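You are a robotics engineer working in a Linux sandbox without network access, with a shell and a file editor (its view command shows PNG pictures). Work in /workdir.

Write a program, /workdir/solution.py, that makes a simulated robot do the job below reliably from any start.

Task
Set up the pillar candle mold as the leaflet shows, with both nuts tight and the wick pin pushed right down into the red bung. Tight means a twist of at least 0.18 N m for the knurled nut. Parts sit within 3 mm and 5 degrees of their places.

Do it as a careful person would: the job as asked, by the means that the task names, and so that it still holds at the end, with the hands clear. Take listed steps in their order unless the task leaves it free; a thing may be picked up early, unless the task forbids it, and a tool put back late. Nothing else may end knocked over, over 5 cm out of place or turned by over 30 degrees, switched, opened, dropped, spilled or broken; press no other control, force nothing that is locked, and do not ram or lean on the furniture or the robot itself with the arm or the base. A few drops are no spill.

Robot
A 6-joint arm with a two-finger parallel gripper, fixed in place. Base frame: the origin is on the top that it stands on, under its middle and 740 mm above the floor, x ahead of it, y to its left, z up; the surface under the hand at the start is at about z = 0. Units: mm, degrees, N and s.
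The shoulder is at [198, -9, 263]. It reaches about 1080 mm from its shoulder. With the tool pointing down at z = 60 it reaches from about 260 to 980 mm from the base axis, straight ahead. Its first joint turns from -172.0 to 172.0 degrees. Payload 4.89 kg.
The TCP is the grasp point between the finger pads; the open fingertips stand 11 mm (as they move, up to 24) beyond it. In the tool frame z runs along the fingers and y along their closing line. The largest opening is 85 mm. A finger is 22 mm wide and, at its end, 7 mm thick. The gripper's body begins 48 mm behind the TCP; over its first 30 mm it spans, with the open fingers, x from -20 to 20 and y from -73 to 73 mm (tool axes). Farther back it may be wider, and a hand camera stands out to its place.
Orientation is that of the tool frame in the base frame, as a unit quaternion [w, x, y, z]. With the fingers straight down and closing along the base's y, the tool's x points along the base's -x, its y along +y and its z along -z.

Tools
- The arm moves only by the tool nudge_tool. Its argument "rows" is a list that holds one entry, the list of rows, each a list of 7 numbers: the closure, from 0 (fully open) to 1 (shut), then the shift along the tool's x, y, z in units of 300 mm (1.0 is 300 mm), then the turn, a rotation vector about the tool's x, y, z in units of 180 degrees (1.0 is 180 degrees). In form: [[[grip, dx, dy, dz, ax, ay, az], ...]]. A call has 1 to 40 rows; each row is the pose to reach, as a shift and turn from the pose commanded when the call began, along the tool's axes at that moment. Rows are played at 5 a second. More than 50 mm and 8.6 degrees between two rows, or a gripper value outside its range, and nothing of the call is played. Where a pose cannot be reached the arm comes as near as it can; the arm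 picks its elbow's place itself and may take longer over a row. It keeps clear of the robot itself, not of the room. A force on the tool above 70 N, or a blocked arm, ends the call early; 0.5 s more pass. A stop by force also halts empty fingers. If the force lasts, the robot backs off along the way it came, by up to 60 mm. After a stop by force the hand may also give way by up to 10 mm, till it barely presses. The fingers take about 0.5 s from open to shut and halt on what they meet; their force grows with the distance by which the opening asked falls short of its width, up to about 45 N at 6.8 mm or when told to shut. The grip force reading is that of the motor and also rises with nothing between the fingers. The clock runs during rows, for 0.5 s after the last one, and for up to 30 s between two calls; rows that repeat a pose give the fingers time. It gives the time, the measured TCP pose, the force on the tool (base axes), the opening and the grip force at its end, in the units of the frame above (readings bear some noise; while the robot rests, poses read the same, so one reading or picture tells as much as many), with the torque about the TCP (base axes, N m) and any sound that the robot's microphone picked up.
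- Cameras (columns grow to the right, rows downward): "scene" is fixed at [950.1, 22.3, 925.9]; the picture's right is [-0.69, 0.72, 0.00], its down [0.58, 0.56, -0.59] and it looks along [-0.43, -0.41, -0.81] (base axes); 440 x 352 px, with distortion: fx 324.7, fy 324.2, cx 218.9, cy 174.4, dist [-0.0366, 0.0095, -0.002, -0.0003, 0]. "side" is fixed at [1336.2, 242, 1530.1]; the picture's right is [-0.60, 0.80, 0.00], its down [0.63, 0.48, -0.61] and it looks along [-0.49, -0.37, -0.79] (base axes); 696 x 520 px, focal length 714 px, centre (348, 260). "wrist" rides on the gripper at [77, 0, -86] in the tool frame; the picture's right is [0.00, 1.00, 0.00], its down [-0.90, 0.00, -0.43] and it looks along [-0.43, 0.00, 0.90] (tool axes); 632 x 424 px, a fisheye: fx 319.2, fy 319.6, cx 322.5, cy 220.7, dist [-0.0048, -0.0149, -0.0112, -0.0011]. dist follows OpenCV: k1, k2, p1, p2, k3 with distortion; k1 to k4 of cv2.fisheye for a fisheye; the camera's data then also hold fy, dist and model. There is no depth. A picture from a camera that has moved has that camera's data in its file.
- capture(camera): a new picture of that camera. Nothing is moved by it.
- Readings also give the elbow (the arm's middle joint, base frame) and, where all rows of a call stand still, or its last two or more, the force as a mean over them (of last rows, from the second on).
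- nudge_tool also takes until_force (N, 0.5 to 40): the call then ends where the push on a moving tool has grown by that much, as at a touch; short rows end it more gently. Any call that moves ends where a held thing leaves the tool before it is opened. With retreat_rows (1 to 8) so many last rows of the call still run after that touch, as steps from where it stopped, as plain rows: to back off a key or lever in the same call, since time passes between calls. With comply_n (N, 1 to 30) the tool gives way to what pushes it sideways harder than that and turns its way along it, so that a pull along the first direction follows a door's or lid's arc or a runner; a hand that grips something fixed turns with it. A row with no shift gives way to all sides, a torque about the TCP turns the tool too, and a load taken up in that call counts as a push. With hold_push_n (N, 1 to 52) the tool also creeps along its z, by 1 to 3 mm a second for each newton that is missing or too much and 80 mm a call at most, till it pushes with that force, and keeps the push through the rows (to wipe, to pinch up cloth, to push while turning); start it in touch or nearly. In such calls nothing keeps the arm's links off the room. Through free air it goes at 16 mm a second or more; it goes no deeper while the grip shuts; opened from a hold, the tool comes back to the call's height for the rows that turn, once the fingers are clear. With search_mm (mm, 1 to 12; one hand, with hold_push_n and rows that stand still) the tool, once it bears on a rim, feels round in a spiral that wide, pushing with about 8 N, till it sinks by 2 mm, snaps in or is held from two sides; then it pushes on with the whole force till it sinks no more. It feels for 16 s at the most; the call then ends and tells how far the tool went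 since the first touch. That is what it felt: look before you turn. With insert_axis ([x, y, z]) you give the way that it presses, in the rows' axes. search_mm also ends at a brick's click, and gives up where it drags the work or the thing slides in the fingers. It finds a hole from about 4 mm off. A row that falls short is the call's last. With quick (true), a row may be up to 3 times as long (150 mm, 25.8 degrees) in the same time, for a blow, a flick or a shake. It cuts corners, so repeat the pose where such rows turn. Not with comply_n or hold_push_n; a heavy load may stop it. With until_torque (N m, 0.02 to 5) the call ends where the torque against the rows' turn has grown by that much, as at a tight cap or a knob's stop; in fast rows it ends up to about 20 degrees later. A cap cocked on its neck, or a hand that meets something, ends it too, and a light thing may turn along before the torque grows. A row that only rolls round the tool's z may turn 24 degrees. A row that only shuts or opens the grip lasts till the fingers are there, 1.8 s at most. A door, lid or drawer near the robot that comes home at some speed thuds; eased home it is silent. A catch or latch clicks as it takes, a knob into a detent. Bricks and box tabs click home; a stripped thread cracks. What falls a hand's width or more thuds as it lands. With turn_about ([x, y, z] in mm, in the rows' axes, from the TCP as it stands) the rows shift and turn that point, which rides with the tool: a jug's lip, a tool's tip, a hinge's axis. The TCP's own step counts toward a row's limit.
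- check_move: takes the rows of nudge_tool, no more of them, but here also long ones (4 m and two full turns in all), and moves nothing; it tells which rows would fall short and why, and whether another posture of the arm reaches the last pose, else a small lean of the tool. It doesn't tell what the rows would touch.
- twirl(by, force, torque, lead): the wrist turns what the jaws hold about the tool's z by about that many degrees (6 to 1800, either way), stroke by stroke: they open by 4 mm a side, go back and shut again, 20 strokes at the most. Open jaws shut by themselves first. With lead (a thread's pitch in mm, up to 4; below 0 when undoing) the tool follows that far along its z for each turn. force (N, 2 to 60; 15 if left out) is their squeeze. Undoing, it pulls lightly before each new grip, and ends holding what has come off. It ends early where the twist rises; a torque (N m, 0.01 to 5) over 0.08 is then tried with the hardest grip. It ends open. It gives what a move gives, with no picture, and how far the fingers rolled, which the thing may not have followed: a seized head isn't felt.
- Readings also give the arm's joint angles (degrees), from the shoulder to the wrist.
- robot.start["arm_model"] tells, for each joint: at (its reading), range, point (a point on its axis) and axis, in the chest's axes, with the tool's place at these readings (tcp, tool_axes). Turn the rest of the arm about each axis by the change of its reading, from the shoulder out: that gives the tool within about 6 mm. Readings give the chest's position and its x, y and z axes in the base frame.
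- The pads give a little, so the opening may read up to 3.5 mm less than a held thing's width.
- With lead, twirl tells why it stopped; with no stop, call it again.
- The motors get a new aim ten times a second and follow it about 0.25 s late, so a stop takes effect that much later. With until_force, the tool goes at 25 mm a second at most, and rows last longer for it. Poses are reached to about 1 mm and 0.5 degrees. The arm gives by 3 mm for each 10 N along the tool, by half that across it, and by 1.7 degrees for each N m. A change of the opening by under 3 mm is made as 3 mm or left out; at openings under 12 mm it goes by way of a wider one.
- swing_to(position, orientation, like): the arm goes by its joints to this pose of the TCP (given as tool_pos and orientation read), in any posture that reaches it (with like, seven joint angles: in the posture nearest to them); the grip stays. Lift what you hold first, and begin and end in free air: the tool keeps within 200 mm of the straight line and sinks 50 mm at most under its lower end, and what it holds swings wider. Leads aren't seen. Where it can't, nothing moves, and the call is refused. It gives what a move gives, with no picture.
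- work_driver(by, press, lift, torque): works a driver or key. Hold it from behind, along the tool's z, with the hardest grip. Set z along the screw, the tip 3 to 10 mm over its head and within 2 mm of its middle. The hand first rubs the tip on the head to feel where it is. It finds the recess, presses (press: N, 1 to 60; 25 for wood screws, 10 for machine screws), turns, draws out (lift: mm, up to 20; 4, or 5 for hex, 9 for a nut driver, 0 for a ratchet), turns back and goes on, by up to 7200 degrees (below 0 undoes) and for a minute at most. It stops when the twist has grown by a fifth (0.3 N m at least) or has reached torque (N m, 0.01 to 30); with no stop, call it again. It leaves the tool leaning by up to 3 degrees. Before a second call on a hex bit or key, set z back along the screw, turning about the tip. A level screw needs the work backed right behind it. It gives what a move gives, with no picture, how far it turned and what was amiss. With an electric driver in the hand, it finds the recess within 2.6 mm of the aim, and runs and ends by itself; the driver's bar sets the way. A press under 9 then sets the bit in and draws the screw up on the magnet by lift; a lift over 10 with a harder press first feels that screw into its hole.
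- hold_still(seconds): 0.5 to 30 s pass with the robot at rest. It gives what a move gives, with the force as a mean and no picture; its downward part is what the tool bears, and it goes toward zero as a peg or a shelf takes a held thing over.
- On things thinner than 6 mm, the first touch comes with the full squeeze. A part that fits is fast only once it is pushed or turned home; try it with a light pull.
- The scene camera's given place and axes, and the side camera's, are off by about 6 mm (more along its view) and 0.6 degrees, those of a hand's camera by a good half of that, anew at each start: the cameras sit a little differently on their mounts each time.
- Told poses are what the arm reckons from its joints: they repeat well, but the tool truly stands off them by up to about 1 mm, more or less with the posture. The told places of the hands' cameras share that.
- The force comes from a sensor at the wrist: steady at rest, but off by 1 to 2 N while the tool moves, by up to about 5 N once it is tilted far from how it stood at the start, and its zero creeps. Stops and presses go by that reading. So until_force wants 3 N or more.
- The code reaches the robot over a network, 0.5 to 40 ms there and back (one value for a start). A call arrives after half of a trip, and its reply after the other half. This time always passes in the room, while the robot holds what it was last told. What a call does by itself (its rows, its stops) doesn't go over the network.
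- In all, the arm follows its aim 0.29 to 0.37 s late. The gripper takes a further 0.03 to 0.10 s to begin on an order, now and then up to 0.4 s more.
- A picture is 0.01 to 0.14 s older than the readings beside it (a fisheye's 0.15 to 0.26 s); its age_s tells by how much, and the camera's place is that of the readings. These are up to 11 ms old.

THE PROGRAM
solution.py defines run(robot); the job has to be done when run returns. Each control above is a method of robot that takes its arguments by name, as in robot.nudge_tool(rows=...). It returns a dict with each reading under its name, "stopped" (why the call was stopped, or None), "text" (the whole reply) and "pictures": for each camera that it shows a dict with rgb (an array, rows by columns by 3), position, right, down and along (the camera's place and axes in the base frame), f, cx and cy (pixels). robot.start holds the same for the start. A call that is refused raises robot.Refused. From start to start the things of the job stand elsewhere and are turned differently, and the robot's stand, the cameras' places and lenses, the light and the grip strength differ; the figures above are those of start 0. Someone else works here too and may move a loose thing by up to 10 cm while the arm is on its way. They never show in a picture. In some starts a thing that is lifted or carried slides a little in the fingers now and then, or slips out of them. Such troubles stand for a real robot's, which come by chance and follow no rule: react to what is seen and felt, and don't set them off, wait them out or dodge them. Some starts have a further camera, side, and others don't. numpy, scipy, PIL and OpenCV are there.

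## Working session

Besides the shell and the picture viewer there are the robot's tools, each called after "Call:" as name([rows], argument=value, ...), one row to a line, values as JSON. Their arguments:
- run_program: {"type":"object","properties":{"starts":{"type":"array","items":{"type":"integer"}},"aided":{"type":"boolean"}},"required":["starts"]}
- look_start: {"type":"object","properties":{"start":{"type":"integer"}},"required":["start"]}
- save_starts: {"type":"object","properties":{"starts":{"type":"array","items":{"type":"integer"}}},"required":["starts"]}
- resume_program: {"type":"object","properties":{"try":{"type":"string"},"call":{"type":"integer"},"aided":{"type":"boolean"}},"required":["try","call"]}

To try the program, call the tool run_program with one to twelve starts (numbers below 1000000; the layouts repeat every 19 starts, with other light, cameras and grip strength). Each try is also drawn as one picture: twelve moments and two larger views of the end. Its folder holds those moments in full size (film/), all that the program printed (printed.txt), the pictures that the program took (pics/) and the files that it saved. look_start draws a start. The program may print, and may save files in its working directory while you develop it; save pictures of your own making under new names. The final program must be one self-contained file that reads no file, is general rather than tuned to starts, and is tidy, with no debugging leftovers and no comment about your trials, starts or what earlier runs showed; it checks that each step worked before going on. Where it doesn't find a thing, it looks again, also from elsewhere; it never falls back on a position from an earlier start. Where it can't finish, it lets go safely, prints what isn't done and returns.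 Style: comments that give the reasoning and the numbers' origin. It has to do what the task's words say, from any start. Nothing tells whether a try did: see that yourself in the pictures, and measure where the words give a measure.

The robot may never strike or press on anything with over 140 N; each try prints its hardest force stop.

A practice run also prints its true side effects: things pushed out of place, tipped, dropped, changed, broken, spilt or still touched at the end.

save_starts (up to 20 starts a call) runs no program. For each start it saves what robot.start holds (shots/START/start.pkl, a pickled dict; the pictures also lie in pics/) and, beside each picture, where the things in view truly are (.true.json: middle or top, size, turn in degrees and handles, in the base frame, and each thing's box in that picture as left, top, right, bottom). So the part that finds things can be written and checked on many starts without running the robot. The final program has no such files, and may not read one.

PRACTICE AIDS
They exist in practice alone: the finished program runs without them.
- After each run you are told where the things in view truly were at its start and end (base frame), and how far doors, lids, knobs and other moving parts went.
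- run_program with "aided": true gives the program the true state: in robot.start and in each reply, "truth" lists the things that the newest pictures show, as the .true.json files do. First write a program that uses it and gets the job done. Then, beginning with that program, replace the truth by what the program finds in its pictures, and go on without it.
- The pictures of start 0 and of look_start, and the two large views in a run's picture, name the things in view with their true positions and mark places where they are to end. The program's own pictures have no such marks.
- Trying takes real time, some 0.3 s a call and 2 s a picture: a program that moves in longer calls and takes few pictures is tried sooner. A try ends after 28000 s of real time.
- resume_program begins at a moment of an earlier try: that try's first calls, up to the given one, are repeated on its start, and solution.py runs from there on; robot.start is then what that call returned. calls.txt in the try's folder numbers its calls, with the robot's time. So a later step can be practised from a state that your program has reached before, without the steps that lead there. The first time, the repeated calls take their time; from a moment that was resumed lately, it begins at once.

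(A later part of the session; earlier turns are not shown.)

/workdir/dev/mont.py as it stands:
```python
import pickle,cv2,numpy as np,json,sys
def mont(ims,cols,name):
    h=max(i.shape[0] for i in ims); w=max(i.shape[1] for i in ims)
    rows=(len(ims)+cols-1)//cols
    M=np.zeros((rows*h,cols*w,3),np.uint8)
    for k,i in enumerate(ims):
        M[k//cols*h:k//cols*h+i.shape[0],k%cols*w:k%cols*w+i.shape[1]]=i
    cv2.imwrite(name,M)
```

```bash
cd /workdir; cat > dev/lib0.py <<'E'
import numpy as np, cv2, pickle, time
from scipy.spatial.transform import Rotation as Rot, Slerp
np.set_printoptions(precision=2,suppress=True)
def q2R(q): return Rot.from_quat([q[1],q[2],q[3],q[0]]).as_matrix()
def R2q(R):
    q=Rot.from_matrix(R).as_quat(); return [float(q[3]),float(q[0]),float(q[1]),float(q[2])]
def down(yaw,pitch=0):
    a=np.radians(yaw); x=np.array([np.cos(a),np.sin(a),0]); z=np.array([0,0,-1.]); y=np.cross(z,x)
    return np.c_[x,y,z]@Rot.from_euler('y',-pitch,degrees=True).as_matrix()
def brief(o):
    t=[l for l in o['text'].split('\n') if not l.startswith(('chest','elbow','joint'))]
    return ' | '.join(t).replace('tool_pos','p').replace('orientation','q').replace('wrist_torque','T').replace('the commanded pose now lies on the row\'s line, as far along as the tool got','').replace('the force on the tool changed by as much as was asked','touch')
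class Arm:
    def __init__(s,robot):
        s.r=robot; s.g=max(0,1-robot.start['grip_width']/85); s.take(robot.start)
    def take(s,o,tag=''):
        s.last=o; s.p=np.array(o['tool_pos'],float); s.R=q2R(o['orientation'])
        if tag: print(tag,brief(o))
        return o
    def go(s,p=None,R=None,w=None,step=40,hold=0,tag='',**kw):
        p=s.p if p is None else np.array(p,float); R=s.R if R is None else R; g=s.g if w is None else 1-w/85
        d=s.R.T@(p-s.p); v=Rot.from_matrix(s.R.T@R).as_rotvec(degrees=True)
        n=int(max(1,np.ceil(np.linalg.norm(d)/step),np.ceil(np.linalg.norm(v)/8)))
        n=min(n,40-hold)
        rows=[[g,*map(float,d*min(k,n)/n/300),*map(float,v*min(k,n)/n/180)] for k in range(1,n+1+hold)]
        o=s.last=s.r.nudge_tool(rows=[rows],**kw); s.g=g
        m=np.array(o['tool_pos'])
        if o['stopped'] and 'row\'s line' in o['stopped'] and 'hold_push_n' not in kw:
            u=(p-s.p)/np.linalg.norm(p-s.p); s.p=s.p+u*((m-s.p)@u); s.R=R
        elif o['stopped'] or 'hold_push_n' in kw or 'comply_n' in kw or np.linalg.norm(m-p)>6: s.take(o)
        else: s.p=p; s.R=R
        if tag: print(tag,'->',p,brief(o))
        return o
    def swing(s,p,R,tag=''):
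        o=s.last=s.r.swing_to(position=list(map(float,p)),orientation=R2q(R),like=s.last['joint angles']); s.p=np.array(p,float); s.R=R
        if tag: print(tag,'->',p,brief(o))
    def dz(s,d,**kw): return s.go(s.p+[0,0,d],**kw)
    def z(s,z,**kw): return s.go([s.p[0],s.p[1],z],**kw)
    def snap(s,name,cam='wrist'):
        o=s.r.capture(camera=cam); o['arm']={k:v for k,v in s.last.items() if k!='pictures'}
        print('   truth',[(t['name'][-6:],t['centre'],t['tilt']) for t in o.get('truth',[]) if np.hypot(*(np.array(t['centre'])-s.p)[:2])<70])
        pickle.dump(o,open(f'{name}.pkl','wb')); return o
E
cat dev/lib0.py > solution.py; cat >> solution.py <<'E'
def run(robot):
    a=Arm(robot)
    B=np.array([600,-335.])
    def pick(name,xy,yaw,z,w0,w1,zt=210):
        a.z(max(a.p[2],230)); a.go([*xy,230],down(yaw),w=w0); a.swing([*xy,max(z+45,90)+20],down(yaw),tag='swing')
        a.z(z+45,hold=2); a.snap(name+'_pre')
        a.z(z,until_force=8,hold=1,tag='down'); a.snap(name+'_at')
        a.go(w=w1,hold=2,tag='shut'); a.dz(25,step=10,hold=1,tag='lift'); a.snap(name+'_held'); a.z(zt)
    pick('bung',[733,-241],135,30.8,70,43)
    a.go([*B,210],down(135)); a.z(65,until_force=8,hold=2,tag='in'); a.snap('bung_over')
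    a.z(30,step=2,until_force=5,tag='seat'); a.snap('bung_seat')
    a.go(w=62,hold=2,tag='open'); a.z(100,hold=2); a.snap('bung_done'); a.z(200)
    pick('tube',[637,-203],135,88,75,49,zt=250)
    a.go([*B,250],down(135)); a.z(124,until_force=8,hold=2,tag='in'); a.snap('tube_over')
    a.z(90,step=2,until_force=5,tag='seat'); a.snap('tube_seat')
    for F in [10,20,30]:
        a.go(hold=8,hold_push_n=F,tag=f'push {F}'); a.snap(f'tube_push{F}')
    a.go(w=72,hold=2,tag='open'); a.z(170,hold=2); a.snap('tube_done'); a.z(200)
    pick('collar',[787,-344],135,28.5,75,53)
    a.go([*B,210],down(135)); a.z(140,until_force=8,hold=2,tag='in'); a.snap('collar_over')
    a.z(110,step=2,until_force=5,tag='seat'); a.snap('collar_seat')
    for F in [10,20]:
        a.go(hold=8,hold_push_n=F,tag=f'push {F}'); a.snap(f'collar_push{F}')
    a.go(w=72,hold=2,tag='open'); a.z(180,hold=2); a.snap('collar_done'); a.z(200)
    pick('bar',[332,-263],187,25.5,45,16)
    a.go([*B,210],down(180)); a.z(172,until_force=8,hold=2,tag='in'); a.snap('bar_over')
    a.z(130,step=2,until_force=5,tag='seat'); a.snap('bar_seat')
    a.go(w=36,hold=2,tag='open'); a.z(200,hold=2); a.snap('bar_done')
E
```

```text
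(no output)
```

Call:
run_program(starts=[0], aided=true)

```text
start 0: the program ran to its end; ended at 120 s after 89 calls; force stops 0; side effects: none; picture: runs/005_start0/film.png
truly, at the start (base frame, mm): silicone bung middle [733.0, -241.0, 9.0], turned 62.0 degrees; clear mold tube middle [637.0, -203.0, 45.0], turned 74.0 degrees; pouring collar middle [787.0, -344.0, 11.0], turned -18.0 degrees; clamp bar middle [332.0, -263.0, 5.0], turned -173.0 degrees; wick pin middle [401.0, -415.0, 73.0], turned 180.0 degrees; knurled nut middle [483.0, -285.0, 8.0], turned 155.0 degrees; knurled nut middle [339.0, -407.0, 8.0], turned -27.0 degrees; short cream pillar candle middle [33.0, -652.0, 30.0], turned 165.0 degrees; tall cream pillar candle middle [-50.0, -674.0, 40.0], turned -171.0 degrees
truly, at the end (base frame, mm): silicone bung middle [600.0, -335.0, 17.0], turned 62.0 degrees; clear mold tube middle [600.0, -335.0, 57.0], turned 75.0 degrees; pouring collar middle [600.0, -336.0, 105.0], turned -17.0 degrees; clamp bar middle [600.0, -335.0, 121.0], turned 180.0 degrees; wick pin middle [401.0, -415.0, 73.0], turned 180.0 degrees; knurled nut middle [483.0, -285.0, 8.0], turned 155.0 degrees; knurled nut middle [339.0, -407.0, 8.0], turned -27.0 degrees; leaflet middle [666.0, -575.0, 133.0], turned 178.0 degrees
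57.0], 0), ('collar', [600.0, -336.0, 105.0], 0)]
open -> [ 600.9 -336.2  114.2] t: 93.4 | p: [600.9, -336.2, 114.2] | q: [0.002, 0.383, 0.924, -0.001] | ft_force: [0.2, 0.0, 0.2] | mean force: [0.32, -0.05, 0.27] | T: [0.0, 0.03, 0.0] | grip_width: 72.3 | grasp_force: 0.0
   truth [('e bung', [600.0, -335.0, 17.0], 0), ('d tube', [600.0, -335.0, 57.0], 0), ('collar', [600.0, -336.0, 105.0], 0)]
swing -> [332, -263, 110] t: 100.0 | p: [332.5, -262.9, 110.3] | q: [0.001, -0.059, 0.998, 0.0] | ft_force: [0.5, -0.3, 0.0] | T: [0.05, 0.07, 0.01] | grip_width: 45.6 | grasp_force: 0.1
   truth [('mp bar', [332.0, -263.0, 5.0], 0)]
down -> [ 332.  -263.    25.5] t: 103.8 | p: [332.2, -263.0, 25.4] | q: [0.001, -0.059, 0.998, 0.0] | ft_force: [0.7, -0.3, 0.5] | T: [0.02, 0.1, 0.02] | grip_width: 45.6 | grasp_force: 0.0
   truth [('mp bar', [332.0, -263.0, 5.0], 0)]
shut -> [ 332.  -263.    25.5] t: 105.3 | p: [332.1, -262.9, 25.3] | q: [0.0, -0.063, 0.998, 0.0] | ft_force: [0.5, -0.5, 0.7] | mean force: [0.56, -0.13, 1.08] | T: [0.07, 0.07, 0.0] | grip_width: 22.1 | grasp_force: 35.7
lift -> [ 332.  -263.    50.5] t: 106.7 | p: [332.0, -262.5, 50.6] | q: [0.001, -0.063, 0.998, 0.0] | ft_force: [0.0, -0.4, -0.7] | T: [0.02, 0.0, 0.0] | grip_width: 22.1 | grasp_force: 35.3
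   truth [('mp bar', [332.0, -262.0, 30.0], 0)]
in -> [ 600. -335.  172.] t: 112.7 | p: [600.0, -335.0, 172.3] | q: [-0.001, -0.001, 1.0, -0.001] | ft_force: [0.4, 0.1, -0.4] | mean force: [0.25, -0.13, -0.53] | T: [-0.01, 0.05, 0.02] | grip_width: 22.1 | grasp_force: 35.2
   truth [('e bung', [600.0, -335.0, 17.0], 0), ('d tube', [600.0, -335.0, 57.0], 0), ('collar', [600.0, -336.0, 105.0], 0), ('mp bar', [600.0, -335.0, 152.0], 0)]
seat -> [ 600. -335.  130.] t: 116.9 | p: [600.3, -334.9, 141.7] | q: [-0.001, -0.001, 1.0, -0.001] | ft_force: [-0.2, -0.5, 0.9] | T: [0.09, -0.03, 0.02] | grip_width: 22.1 | grasp_force: 35.4 | stopped in row 18: touch; 
   truth [('e bung', [600.0, -335.0, 17.0], 0), ('d tube', [600.0, -335.0, 57.0], 0), ('collar', [600.0, -336.0, 105.0], 0), ('mp bar', [600.0, -335.0, 121.0], 0)]
open -> [ 600.  -335.   141.7] t: 118.3 | p: [600.2, -335.0, 141.7] | q: [-0.001, -0.001, 1.0, -0.001] | ft_force: [0.4, -0.4, 0.4] | mean force: [0.05, -0.52, 0.46] | T: [0.06, 0.04, 0.0] | grip_width: 36.5 | grasp_force: 0.0
   truth [('e bung', [600.0, -335.0, 17.0], 0), ('d tube', [600.0, -335.0, 57.0], 0), ('collar', [600.0, -336.0, 105.0], 0), ('mp bar', [600.0, -335.0, 121.0], 0)]
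```

```bash
cd /workdir; cat runs/005*/printed.txt; tail -2 runs/005*/calls.txt
```

```text
swing -> [733, -241, 110] t: 7.5 | p: [733.0, -241.8, 110.3] | q: [0.001, 0.38, 0.925, 0.0] | ft_force: [0.2, -0.1, 0.6] | T: [0.0, 0.01, 0.01] | grip_width: 70.1 | grasp_force: 0.0
   truth [('e bung', [733.0, -241.0, 9.0], 0)]
down -> [ 733.  -241.    30.8] t: 11.4 | p: [733.2, -241.1, 30.8] | q: [0.001, 0.38, 0.925, 0.0] | ft_force: [0.3, -0.1, 0.2] | T: [-0.01, 0.04, 0.02] | grip_width: 70.1 | grasp_force: 0.1
   truth [('e bung', [733.0, -241.0, 9.0], 0)]
shut -> [ 733.  -241.    30.8] t: 12.8 | p: [733.2, -241.1, 31.2] | q: [0.0, 0.384, 0.923, -0.001] | ft_force: [-0.3, -0.3, 1.3] | mean force: [-0.16, -0.13, 1.2] | T: [0.02, 0.02, -0.01] | grip_width: 44.8 | grasp_force: 5.5
lift -> [ 733.  -241.    55.8] t: 14.2 | p: [733.0, -240.8, 55.8] | q: [0.0, 0.384, 0.923, -0.001] | ft_force: [0.3, 0.0, -0.4] | T: [0.0, 0.04, 0.0] | grip_width: 44.5 | grasp_force: 4.8
   truth [('e bung', [733.0, -241.0, 33.0], 0)]
in -> [ 600. -335.   65.] t: 24.1 | p: [599.9, -335.2, 65.1] | q: [0.001, 0.384, 0.923, -0.001] | ft_force: [0.1, -0.3, 0.1] | mean force: [0.19, -0.23, -0.07] | T: [0.04, 0.01, 0.02] | grip_width: 44.5 | grasp_force: 5.2
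   truth [('e bung', [600.0, -336.0, 43.0], 0)]
seat -> [ 600. -335.   30.] t: 27.3 | p: [600.1, -335.4, 43.7] | q: [0.001, 0.384, 0.923, 0.0] | ft_force: [1.0, 0.3, -2.0] | T: [0.05, 0.0, 0.02] | grip_width: 44.5 | grasp_force: 4.6 | stopped in row 13: touch; 
   truth [('e bung', [600.0, -335.0, 22.0], 2)]
open -> [ 600.  -335.    43.7] t: 28.8 | p: [600.0, -335.1, 44.8] | q: [0.001, 0.384, 0.923, 0.0] | ft_force: [0.5, -0.2, 0.6] | mean force: [0.38, -0.13, 0.07] | T: [0.04, 0.08, 0.01] | grip_width: 62.1 | grasp_force: 0.1
   truth [('e bung', [600.0, -335.0, 22.0], 2)]
swing -> [637, -203, 153] t: 36.5 | p: [637.1, -203.9, 153.0] | q: [0.001, 0.384, 0.923, 0.0] | ft_force: [0.5, -0.5, 0.7] | T: [0.07, 0.07, 0.01] | grip_width: 75.2 | grasp_force: 0.0
   truth [('d tube', [637.0, -203.0, 45.0], 0)]
down -> [ 637. -203.   88.] t: 40.3 | p: [637.0, -203.1, 88.1] | q: [0.001, 0.384, 0.923, 0.0] | ft_force: [0.3, -0.2, 0.3] | T: [0.03, 0.04, 0.01] | grip_width: 75.2 | grasp_force: 0.1
   truth [('d tube', [637.0, -203.0, 45.0], 0)]
shut -> [ 637. -203.   88.] t: 42.4 | p: [637.1, -203.0, 88.2] | q: [0.001, 0.384, 0.923, -0.001] | ft_force: [0.1, -0.1, 0.5] | mean force: [0.3, -0.08, 0.6] | T: [0.02, 0.02, -0.01] | grip_width: 53.6 | grasp_force: 21.2
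lift -> [ 637. -203.  113.] t: 43.8 | p: [636.8, -202.8, 113.6] | q: [0.001, 0.384, 0.923, -0.001] | ft_force: [0.4, -0.5, -0.6] | T: [0.07, 0.05, -0.03] | grip_width: 53.6 | grasp_force: 22.0
   truth [('d tube', [637.0, -203.0, 70.0], 0)]
in -> [ 600. -335.  124.] t: 52.7 | p: [600.0, -335.2, 124.6] | q: [0.001, 0.384, 0.923, -0.001] | ft_force: [0.3, -0.1, 0.2] | mean force: [0.37, -0.15, 0.07] | T: [0.0, 0.03, 0.0] | grip_width: 53.6 | grasp_force: 21.9
   truth [('e bung', [600.0, -335.0, 22.0], 2), ('d tube', [600.0, -335.0, 81.0], 0)]
seat -> [ 600. -335.   90.] t: 54.8 | p: [600.4, -335.5, 114.5] | q: [0.001, 0.384, 0.923, 0.0] | ft_force: [0.5, -0.4, -2.6] | T: [0.0, 0.03, 0.02] | grip_width: 53.6 | grasp_force: 21.4 | stopped in row 8: touch; 
   truth [('e bung', [600.0, -335.0, 21.0], 3), ('d tube', [600.0, -336.0, 72.0], 0)]
push 10 -> [ 600.  -335.   114.5] t: 57.3 | p: [600.6, -335.4, 110.4] | q: [0.002, 0.384, 0.923, -0.002] | ft_force: [0.5, 0.2, 8.0] | mean force: [0.46, 0.1, 6.95] | T: [-0.04, 0.1, 0.01] | grip_width: 53.6 | grasp_force: 21.5
   truth [('e bung', [600.0, -335.0, 18.0], 3), ('d tube', [601.0, -335.0, 67.0], 0)]
push 20 -> [ 600.6 -335.4  110.4] t: 59.7 | p: [600.5, -335.5, 97.6] | q: [0.002, 0.386, 0.923, -0.002] | ft_force: [-2.0, 0.5, 13.9] | mean force: [-0.07, 0.24, 12.89] | T: [0.07, 0.06, -0.12] | grip_width: 53.6 | grasp_force: 23.2
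   truth [('e bung', [600.0, -335.0, 17.0], 0), ('d tube', [600.0, -335.0, 57.0], 0)]
push 30 -> [ 600.5 -335.5   97.6] t: 62.2 | p: [601.3, -336.3, 73.6] | q: [0.003, 0.386, 0.923, -0.001] | ft_force: [0.9, -0.9, 14.4] | mean force: [-0.01, -0.07, 15.31] | T: [0.03, 0.07, -0.15] | grip_width: 53.6 | grasp_force: 22.3
   truth [('e bung', [600.0, -335.0, 17.0], 0), ('d tube', [600.0, -335.0, 57.0], 0)]
open -> [ 601.3 -336.3   73.6] t: 64.0 | p: [601.3, -336.3, 73.3] | q: [0.003, 0.386, 0.923, -0.001] | ft_force: [0.5, -0.4, 1.1] | mean force: [0.54, -0.29, 0.97] | T: [0.06, 0.08, 0.02] | grip_width: 72.0 | grasp_force: 0.1
   truth [('e bung', [600.0, -335.0, 17.0], 0), ('d tube', [600.0, -335.0, 57.0], 0)]
swing -> [787, -344, 110] t: 70.0 | p: [786.6, -343.6, 109.9] | q: [-0.002, 0.382, 0.924, 0.001] | ft_force: [0.4, -0.8, 0.4] | T: [0.12, 0.06, 0.0] | grip_width: 74.9 | grasp_force: 0.0
   truth [('collar', [787.0, -344.0, 11.0], 0)]
down -> [ 787.  -344.    28.5] t: 73.9 | p: [786.9, -343.7, 28.5] | q: [-0.001, 0.382, 0.924, 0.0] | ft_force: [0.5, -0.4, 0.4] | T: [0.03, 0.06, -0.01] | grip_width: 74.9 | grasp_force: 0.2
   truth [('collar', [787.0, -344.0, 11.0], 0)]
shut -> [ 787.  -344.    28.5] t: 75.4 | p: [787.0, -343.7, 28.7] | q: [-0.001, 0.382, 0.924, 0.0] | ft_force: [0.3, -0.1, 0.7] | mean force: [0.3, -0.24, 0.63] | T: [0.01, 0.04, -0.01] | grip_width: 57.6 | grasp_force: 21.8
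lift -> [ 787.  -344.    53.5] t: 76.8 | p: [786.8, -343.7, 53.5] | q: [-0.001, 0.382, 0.924, 0.0] | ft_force: [0.3, -0.2, -0.2] | T: [0.02, 0.04, 0.0] | grip_width: 57.6 | grasp_force: 21.5
   truth [('collar', [787.0, -344.0, 36.0], 0)]
in -> [ 600. -335.  140.] t: 83.7 | p: [599.8, -335.0, 140.4] | q: [-0.001, 0.382, 0.924, 0.0] | ft_force: [-0.1, -0.1, 0.6] | mean force: [0.1, -0.12, 0.33] | T: [0.01, -0.01, 0.0] | grip_width: 57.6 | grasp_force: 21.3
   truth [('e bung', [600.0, -335.0, 17.0], 0), ('d tube', [600.0, -335.0, 57.0], 0), ('collar', [600.0, -335.0, 123.0], 0)]
seat -> [ 600. -335.  110.] t: 86.6 | p: [599.8, -335.2, 122.7] | q: [-0.001, 0.382, 0.924, 0.0] | ft_force: [0.1, -0.3, 0.7] | T: [0.0, 0.0, 0.03] | grip_width: 57.6 | grasp_force: 21.5 | stopped in row 12: touch; 
   truth [('e bung', [600.0, -335.0, 17.0], 0), ('d tube', [600.0, -335.0, 57.0], 0), ('collar', [600.0, -335.0, 105.0], 0)]
push 10 -> [ 600.  -335.   122.7] t: 89.0 | p: [600.1, -335.5, 122.7] | q: [0.0, 0.382, 0.924, 0.0] | ft_force: [-1.0, 1.1, 9.4] | mean force: [-1.5, 1.29, 9.27] | T: [0.16, 0.05, 0.06] | grip_width: 57.6 | grasp_force: 22.1
   truth [('e bung', [600.0, -335.0, 17.0], 0), ('d tube', [600.0, -335.0, 57.0], 0), ('collar', [600.0, -336.0, 105.0], 0)]
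push 20 -> [ 600.1 -335.5  122.7] t: 91.5 | p: [600.9, -336.2, 114.2] | q: [0.002, 0.383, 0.924, -0.001] | ft_force: [0.7, -0.7, 13.9] | mean force: [-0.89, 0.88, 13.82] | T: [0.02, 0.04, -0.09] | grip_width: 57.6 | grasp_force: 20.9
   truth [('e bung', [600.0, -335.0, 17.0], 0), ('d tube', [600.0, -335.0, 57.0], 0), ('collar', [600.0, -336.0, 105.0], 0)]
open -> [ 600.9 -336.2  114.2] t: 93.4 | p: [600.9, -336.2, 114.2] | q: [0.002, 0.383, 0.924, -0.001] | ft_force: [0.2, 0.0, 0.2] | mean force: [0.32, -0.05, 0.27] | T: [0.0, 0.03, 0.0] | grip_width: 72.3 | grasp_force: 0.0
   truth [('e bung', [600.0, -335.0, 17.0], 0), ('d tube', [600.0, -335.0, 57.0], 0), ('collar', [600.0, -336.0, 105.0], 0)]
swing -> [332, -263, 110] t: 100.0 | p: [332.5, -262.9, 110.3] | q: [0.001, -0.059, 0.998, 0.0] | ft_force: [0.5, -0.3, 0.0] | T: [0.05, 0.07, 0.01] | grip_width: 45.6 | grasp_force: 0.1
   truth [('mp bar', [332.0, -263.0, 5.0], 0)]
down -> [ 332.  -263.    25.5] t: 103.8 | p: [332.2, -263.0, 25.4] | q: [0.001, -0.059, 0.998, 0.0] | ft_force: [0.7, -0.3, 0.5] | T: [0.02, 0.1, 0.02] | grip_width: 45.6 | grasp_force: 0.0
   truth [('mp bar', [332.0, -263.0, 5.0], 0)]
shut -> [ 332.  -263.    25.5] t: 105.3 | p: [332.1, -262.9, 25.3] | q: [0.0, -0.063, 0.998, 0.0] | ft_force: [0.5, -0.5, 0.7] | mean force: [0.56, -0.13, 1.08] | T: [0.07, 0.07, 0.0] | grip_width: 22.1 | grasp_force: 35.7
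lift -> [ 332.  -263.    50.5] t: 106.7 | p: [332.0, -262.5, 50.6] | q: [0.001, -0.063, 0.998, 0.0] | ft_force: [0.0, -0.4, -0.7] | T: [0.02, 0.0, 0.0] | grip_width: 22.1 | grasp_force: 35.3
   truth [('mp bar', [332.0, -262.0, 30.0], 0)]
in -> [ 600. -335.  172.] t: 112.7 | p: [600.0, -335.0, 172.3] | q: [-0.001, -0.001, 1.0, -0.001] | ft_force: [0.4, 0.1, -0.4] | mean force: [0.25, -0.13, -0.53] | T: [-0.01, 0.05, 0.02] | grip_width: 22.1 | grasp_force: 35.2
   truth [('e bung', [600.0, -335.0, 17.0], 0), ('d tube', [600.0, -335.0, 57.0], 0), ('collar', [600.0, -336.0, 105.0], 0), ('mp bar', [600.0, -335.0, 152.0], 0)]
seat -> [ 600. -335.  130.] t: 116.9 | p: [600.3, -334.9, 141.7] | q: [-0.001, -0.001, 1.0, -0.001] | ft_force: [-0.2, -0.5, 0.9] | T: [0.09, -0.03, 0.02] | grip_width: 22.1 | grasp_force: 35.4 | stopped in row 18: touch; 
   truth [('e bung', [600.0, -335.0, 17.0], 0), ('d tube', [600.0, -335.0, 57.0], 0), ('collar', [600.0, -336.0, 105.0], 0), ('mp bar', [600.0, -335.0, 121.0], 0)]
open -> [ 600.  -335.   141.7] t: 118.3 | p: [600.2, -335.0, 141.7] | q: [-0.001, -0.001, 1.0, -0.001] | ft_force: [0.4, -0.4, 0.4] | mean force: [0.05, -0.52, 0.46] | T: [0.06, 0.04, 0.0] | grip_width: 36.5 | grasp_force: 0.0
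   truth [('e bung', [600.0, -335.0, 17.0], 0), ('d tube', [600.0, -335.0, 57.0], 0), ('collar', [600.0, -336.0, 105.0], 0), ('mp bar', [600.0, -335.0, 121.0], 0)]
88 119.8 s nudge_tool
89 119.8 s capture
```

```bash
cd /workdir; python3 - <<'E'
import sys; sys.path.insert(0,'dev')
from mont import *; from geo import *
R='005_start0'
ns=['bung_pre','bung_held','bung_over','bung_done','tube_pre','tube_held','tube_over','tube_done','collar_held','collar_over','collar_done','bar_pre','bar_held','bar_over','bar_done']
mont([L(R,n)['rgb'][:,:,::-1] for n in ns],3,'tmp/b.png')
E
cat dev/lib0.py > solution.py; cat >> solution.py <<'E'
def run(robot):
    a=Arm(robot)
    B=np.array([600,-335.])
    def pick(name,xy,yaw,z,w0,w1,zt=210):
        a.z(max(a.p[2],230)); a.go([*xy,230],down(yaw),w=w0); a.swing([*xy,max(z+45,90)+20],down(yaw),tag='swing')
        a.z(z+45,hold=2); a.snap(name+'_pre')
        a.z(z,until_force=8,hold=1,tag='down'); a.snap(name+'_at')
        a.go(w=w1,hold=2,tag='shut'); a.dz(25,step=10,hold=1,tag='lift'); a.snap(name+'_held'); a.z(zt)
    for k,(xy,yaw,S) in enumerate([([483,-285],180,B+[56,0]),([339,-407],180,B-[56,0])]):
        pick(f'nut{k}',xy,yaw,28.5,50,20)
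        a.go([*S,210],down(180)); a.z(176,until_force=8,hold=2,tag='in'); a.snap(f'nut{k}_over')
        a.z(150,step=1.5,until_force=4,tag='seat'); a.snap(f'nut{k}_seat')
        a.go(hold=6,hold_push_n=5,tag='push')
        for i in range(6):
            o=robot.twirl(by=720 if k==0 else 1800,force=15,torque=0.3,lead=1.0); a.take(o,'twirl'); a.g=1-o['grip_width']/85; print([k for k in o],o['joint angles']); a.snap(f'nut{k}_tw{i}')
            if o['stopped']: break
        a.go(w=45,hold=2,tag='open'); a.z(210,hold=2); a.snap(f'nut{k}_done')
    a.z(230); a.go([401,-415,230],down(180),w=40); a.swing([401,-415,200],down(180)); a.z(180,hold=2); a.snap('pin_pre')
    a.z(145,until_force=8,hold=1,tag='down'); a.snap('pin_at'); a.go(w=8,hold=2,tag='shut'); a.dz(45,step=10,hold=1,tag='lift'); a.snap('pin_held')
    a.z(290); a.go([*B,290],hold=1); a.z(275,hold=2); a.snap('pin_over'); 
    a.z(240,step=2,until_force=4,tag='bar'); a.snap('pin_in'); a.z(175,until_force=4,tag='in2'); a.snap('pin_in2')
    a.z(140,step=2,until_force=4,tag='bung'); a.snap('pin_in3')
    for F in [8,14,20,26]:
        a.go(hold=8,hold_push_n=F,tag=f'push {F}'); a.snap(f'pin_push{F}')
    a.go(w=40,hold=2,tag='open'); a.z(210,hold=2); a.snap('pin_done')
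E
```

```text
(no output)
```

View /workdir/tmp/b.png

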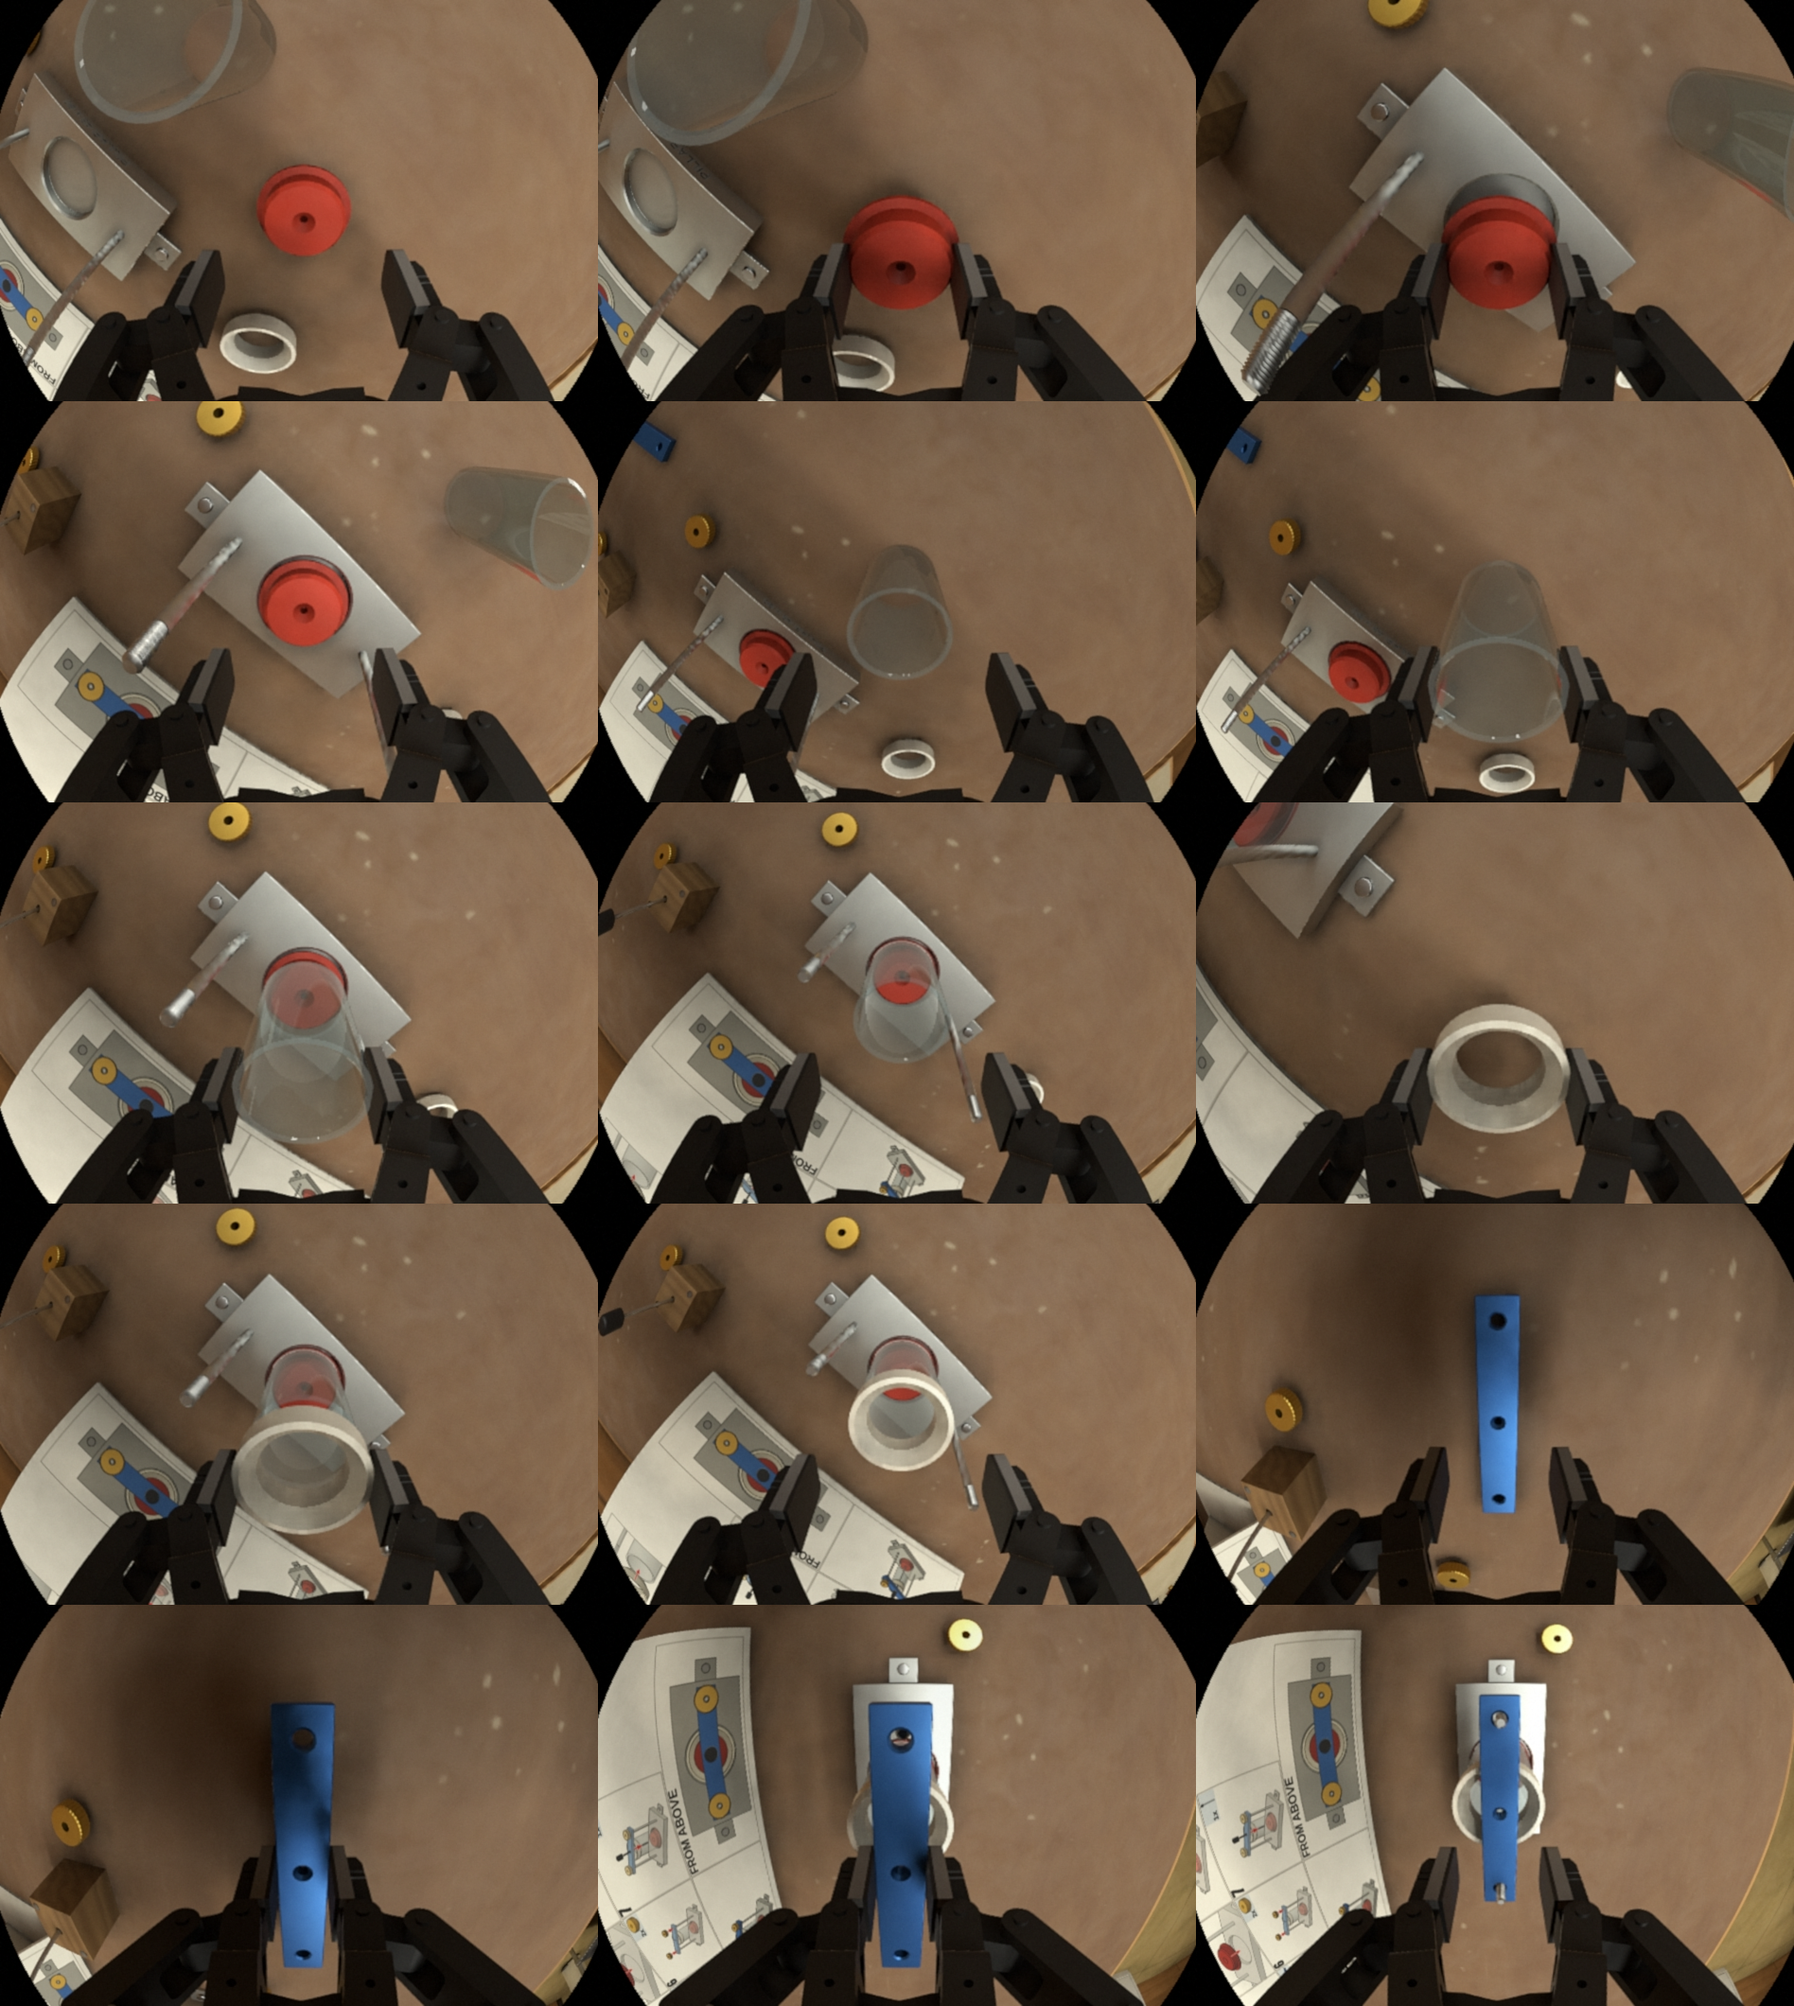

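Call:
resume_program(try="005_start0", call=88, aided=true)

```text
start 0: the program ran to its end; ended at 494 s after 83 calls; force stops 0; side effects: none; picture: runs/006_start0/film.png
truly, at the start (base frame, mm): silicone bung middle [733.0, -241.0, 9.0], turned 62.0 degrees; clear mold tube middle [637.0, -203.0, 45.0], turned 74.0 degrees; pouring collar middle [787.0, -344.0, 11.0], turned -18.0 degrees; clamp bar middle [332.0, -263.0, 5.0], turned -173.0 degrees; wick pin middle [401.0, -415.0, 73.0], turned 180.0 degrees; knurled nut middle [483.0, -285.0, 8.0], turned 155.0 degrees; knurled nut middle [339.0, -407.0, 8.0], turned -27.0 degrees; short cream pillar candle middle [33.0, -652.0, 30.0], turned 165.0 degrees; tall cream pillar candle middle [-50.0, -674.0, 40.0], turned -171.0 degrees
truly, at the end (base frame, mm): silicone bung middle [600.0, -335.0, 17.0], turned 62.0 degrees; clear mold tube middle [600.0, -335.0, 57.0], turned 75.0 degrees; pouring collar middle [599.0, -336.0, 105.0], turned -17.0 degrees; clamp bar middle [600.0, -334.0, 125.0], turned 180.0 degrees; wick pin middle [600.0, -334.0, 113.0], turned -180.0 degrees; knurled nut middle [656.0, -334.0, 131.0], turned 147.0 degrees; knurled nut middle [631.0, -430.0, 13.0], turned 54.0 degrees; leaflet middle [666.0, -575.0, 133.0], turned 178.0 degrees
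57.0], 0), ('collar', [599.0, -335.0, 105.0], 0), ('mp bar', [600.0, -334.0, 125.0], 9), ('ck pin', [601.0, -335.0, 189.0], 1), ('ed nut', [656.0, -334.0, 131.0], 0)]
push 8 -> [ 600.  -335.   260.9] t: 483.9 | p: [600.8, -335.3, 256.5] | q: [0.002, 0.002, 1.0, 0.001] | ft_force: [0.6, 0.4, 7.3] | mean force: [0.8, 0.46, 5.66] | T: [0.12, 0.12, 0.03] | grip_width: 16.0 | grasp_force: 29.9
   truth [('e bung', [600.0, -335.0, 17.0], 0), ('d tube', [600.0, -335.0, 57.0], 0), ('collar', [599.0, -336.0, 105.0], 0), ('mp bar', [600.0, -334.0, 125.0], 9), ('ck pin', [601.0, -335.0, 185.0], 1), ('ed nut', [656.0, -334.0, 131.0], 0)]
push 14 -> [ 600.8 -335.3  256.5] t: 486.4 | p: [600.4, -335.1, 243.0] | q: [0.002, 0.002, 1.0, 0.0] | ft_force: [0.5, 0.4, 6.8] | mean force: [0.24, 0.75, 6.62] | T: [0.02, 0.12, 0.0] | grip_width: 16.0 | grasp_force: 29.8
   truth [('e bung', [600.0, -335.0, 17.0], 0), ('d tube', [600.0, -335.0, 57.0], 0), ('collar', [599.0, -336.0, 105.0], 0), ('mp bar', [600.0, -334.0, 125.0], 9), ('ck pin', [600.0, -334.0, 171.0], 1), ('ed nut', [656.0, -334.0, 131.0], 0)]
push 20 -> [ 600.4 -335.1  243. ] t: 488.8 | p: [600.8, -335.4, 218.8] | q: [0.004, 0.002, 1.0, 0.001] | ft_force: [1.4, 1.0, 6.3] | mean force: [0.45, 0.85, 6.6] | T: [0.09, 0.01, 0.01] | grip_width: 16.0 | grasp_force: 30.3
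   truth [('e bung', [600.0, -335.0, 17.0], 0), ('d tube', [600.0, -335.0, 57.0], 0), ('collar', [599.0, -336.0, 105.0], 0), ('mp bar', [600.0, -334.0, 125.0], 9), ('ck pin', [600.0, -334.0, 147.0], 1), ('ed nut', [656.0, -334.0, 131.0], 0)]
push 26 -> [ 600.8 -335.4  218.8] t: 491.2 | p: [601.0, -334.7, 184.9] | q: [0.001, 0.002, 1.0, 0.002] | ft_force: [0.2, 2.3, 6.9] | mean force: [0.67, 1.55, 6.61] | T: [0.1, 0.18, 0.02] | grip_width: 16.0 | grasp_force: 30.6
   truth [('e bung', [600.0, -335.0, 17.0], 0), ('d tube', [600.0, -335.0, 57.0], 0), ('collar', [599.0, -336.0, 105.0], 0), ('mp bar', [600.0, -334.0, 125.0], 9), ('ck pin', [600.0, -334.0, 113.0], 2), ('ed nut', [656.0, -334.0, 131.0], 0)]
open -> [ 601.  -334.7  184.9] t: 493.1 | p: [601.1, -334.6, 184.7] | q: [0.001, 0.002, 1.0, 0.001] | ft_force: [0.5, -0.1, 0.6] | mean force: [0.5, 0.31, 0.57] | T: [0.0, 0.07, 0.01] | grip_width: 40.3 | grasp_force: 0.1
   truth [('e bung', [600.0, -335.0, 17.0], 0), ('d tube', [600.0, -335.0, 57.0], 0), ('collar', [599.0, -336.0, 105.0], 0), ('mp bar', [600.0, -334.0, 125.0], 9), ('ck pin', [600.0, -334.0, 113.0], 2), ('ed nut', [656.0, -334.0, 131.0], 0)]
```

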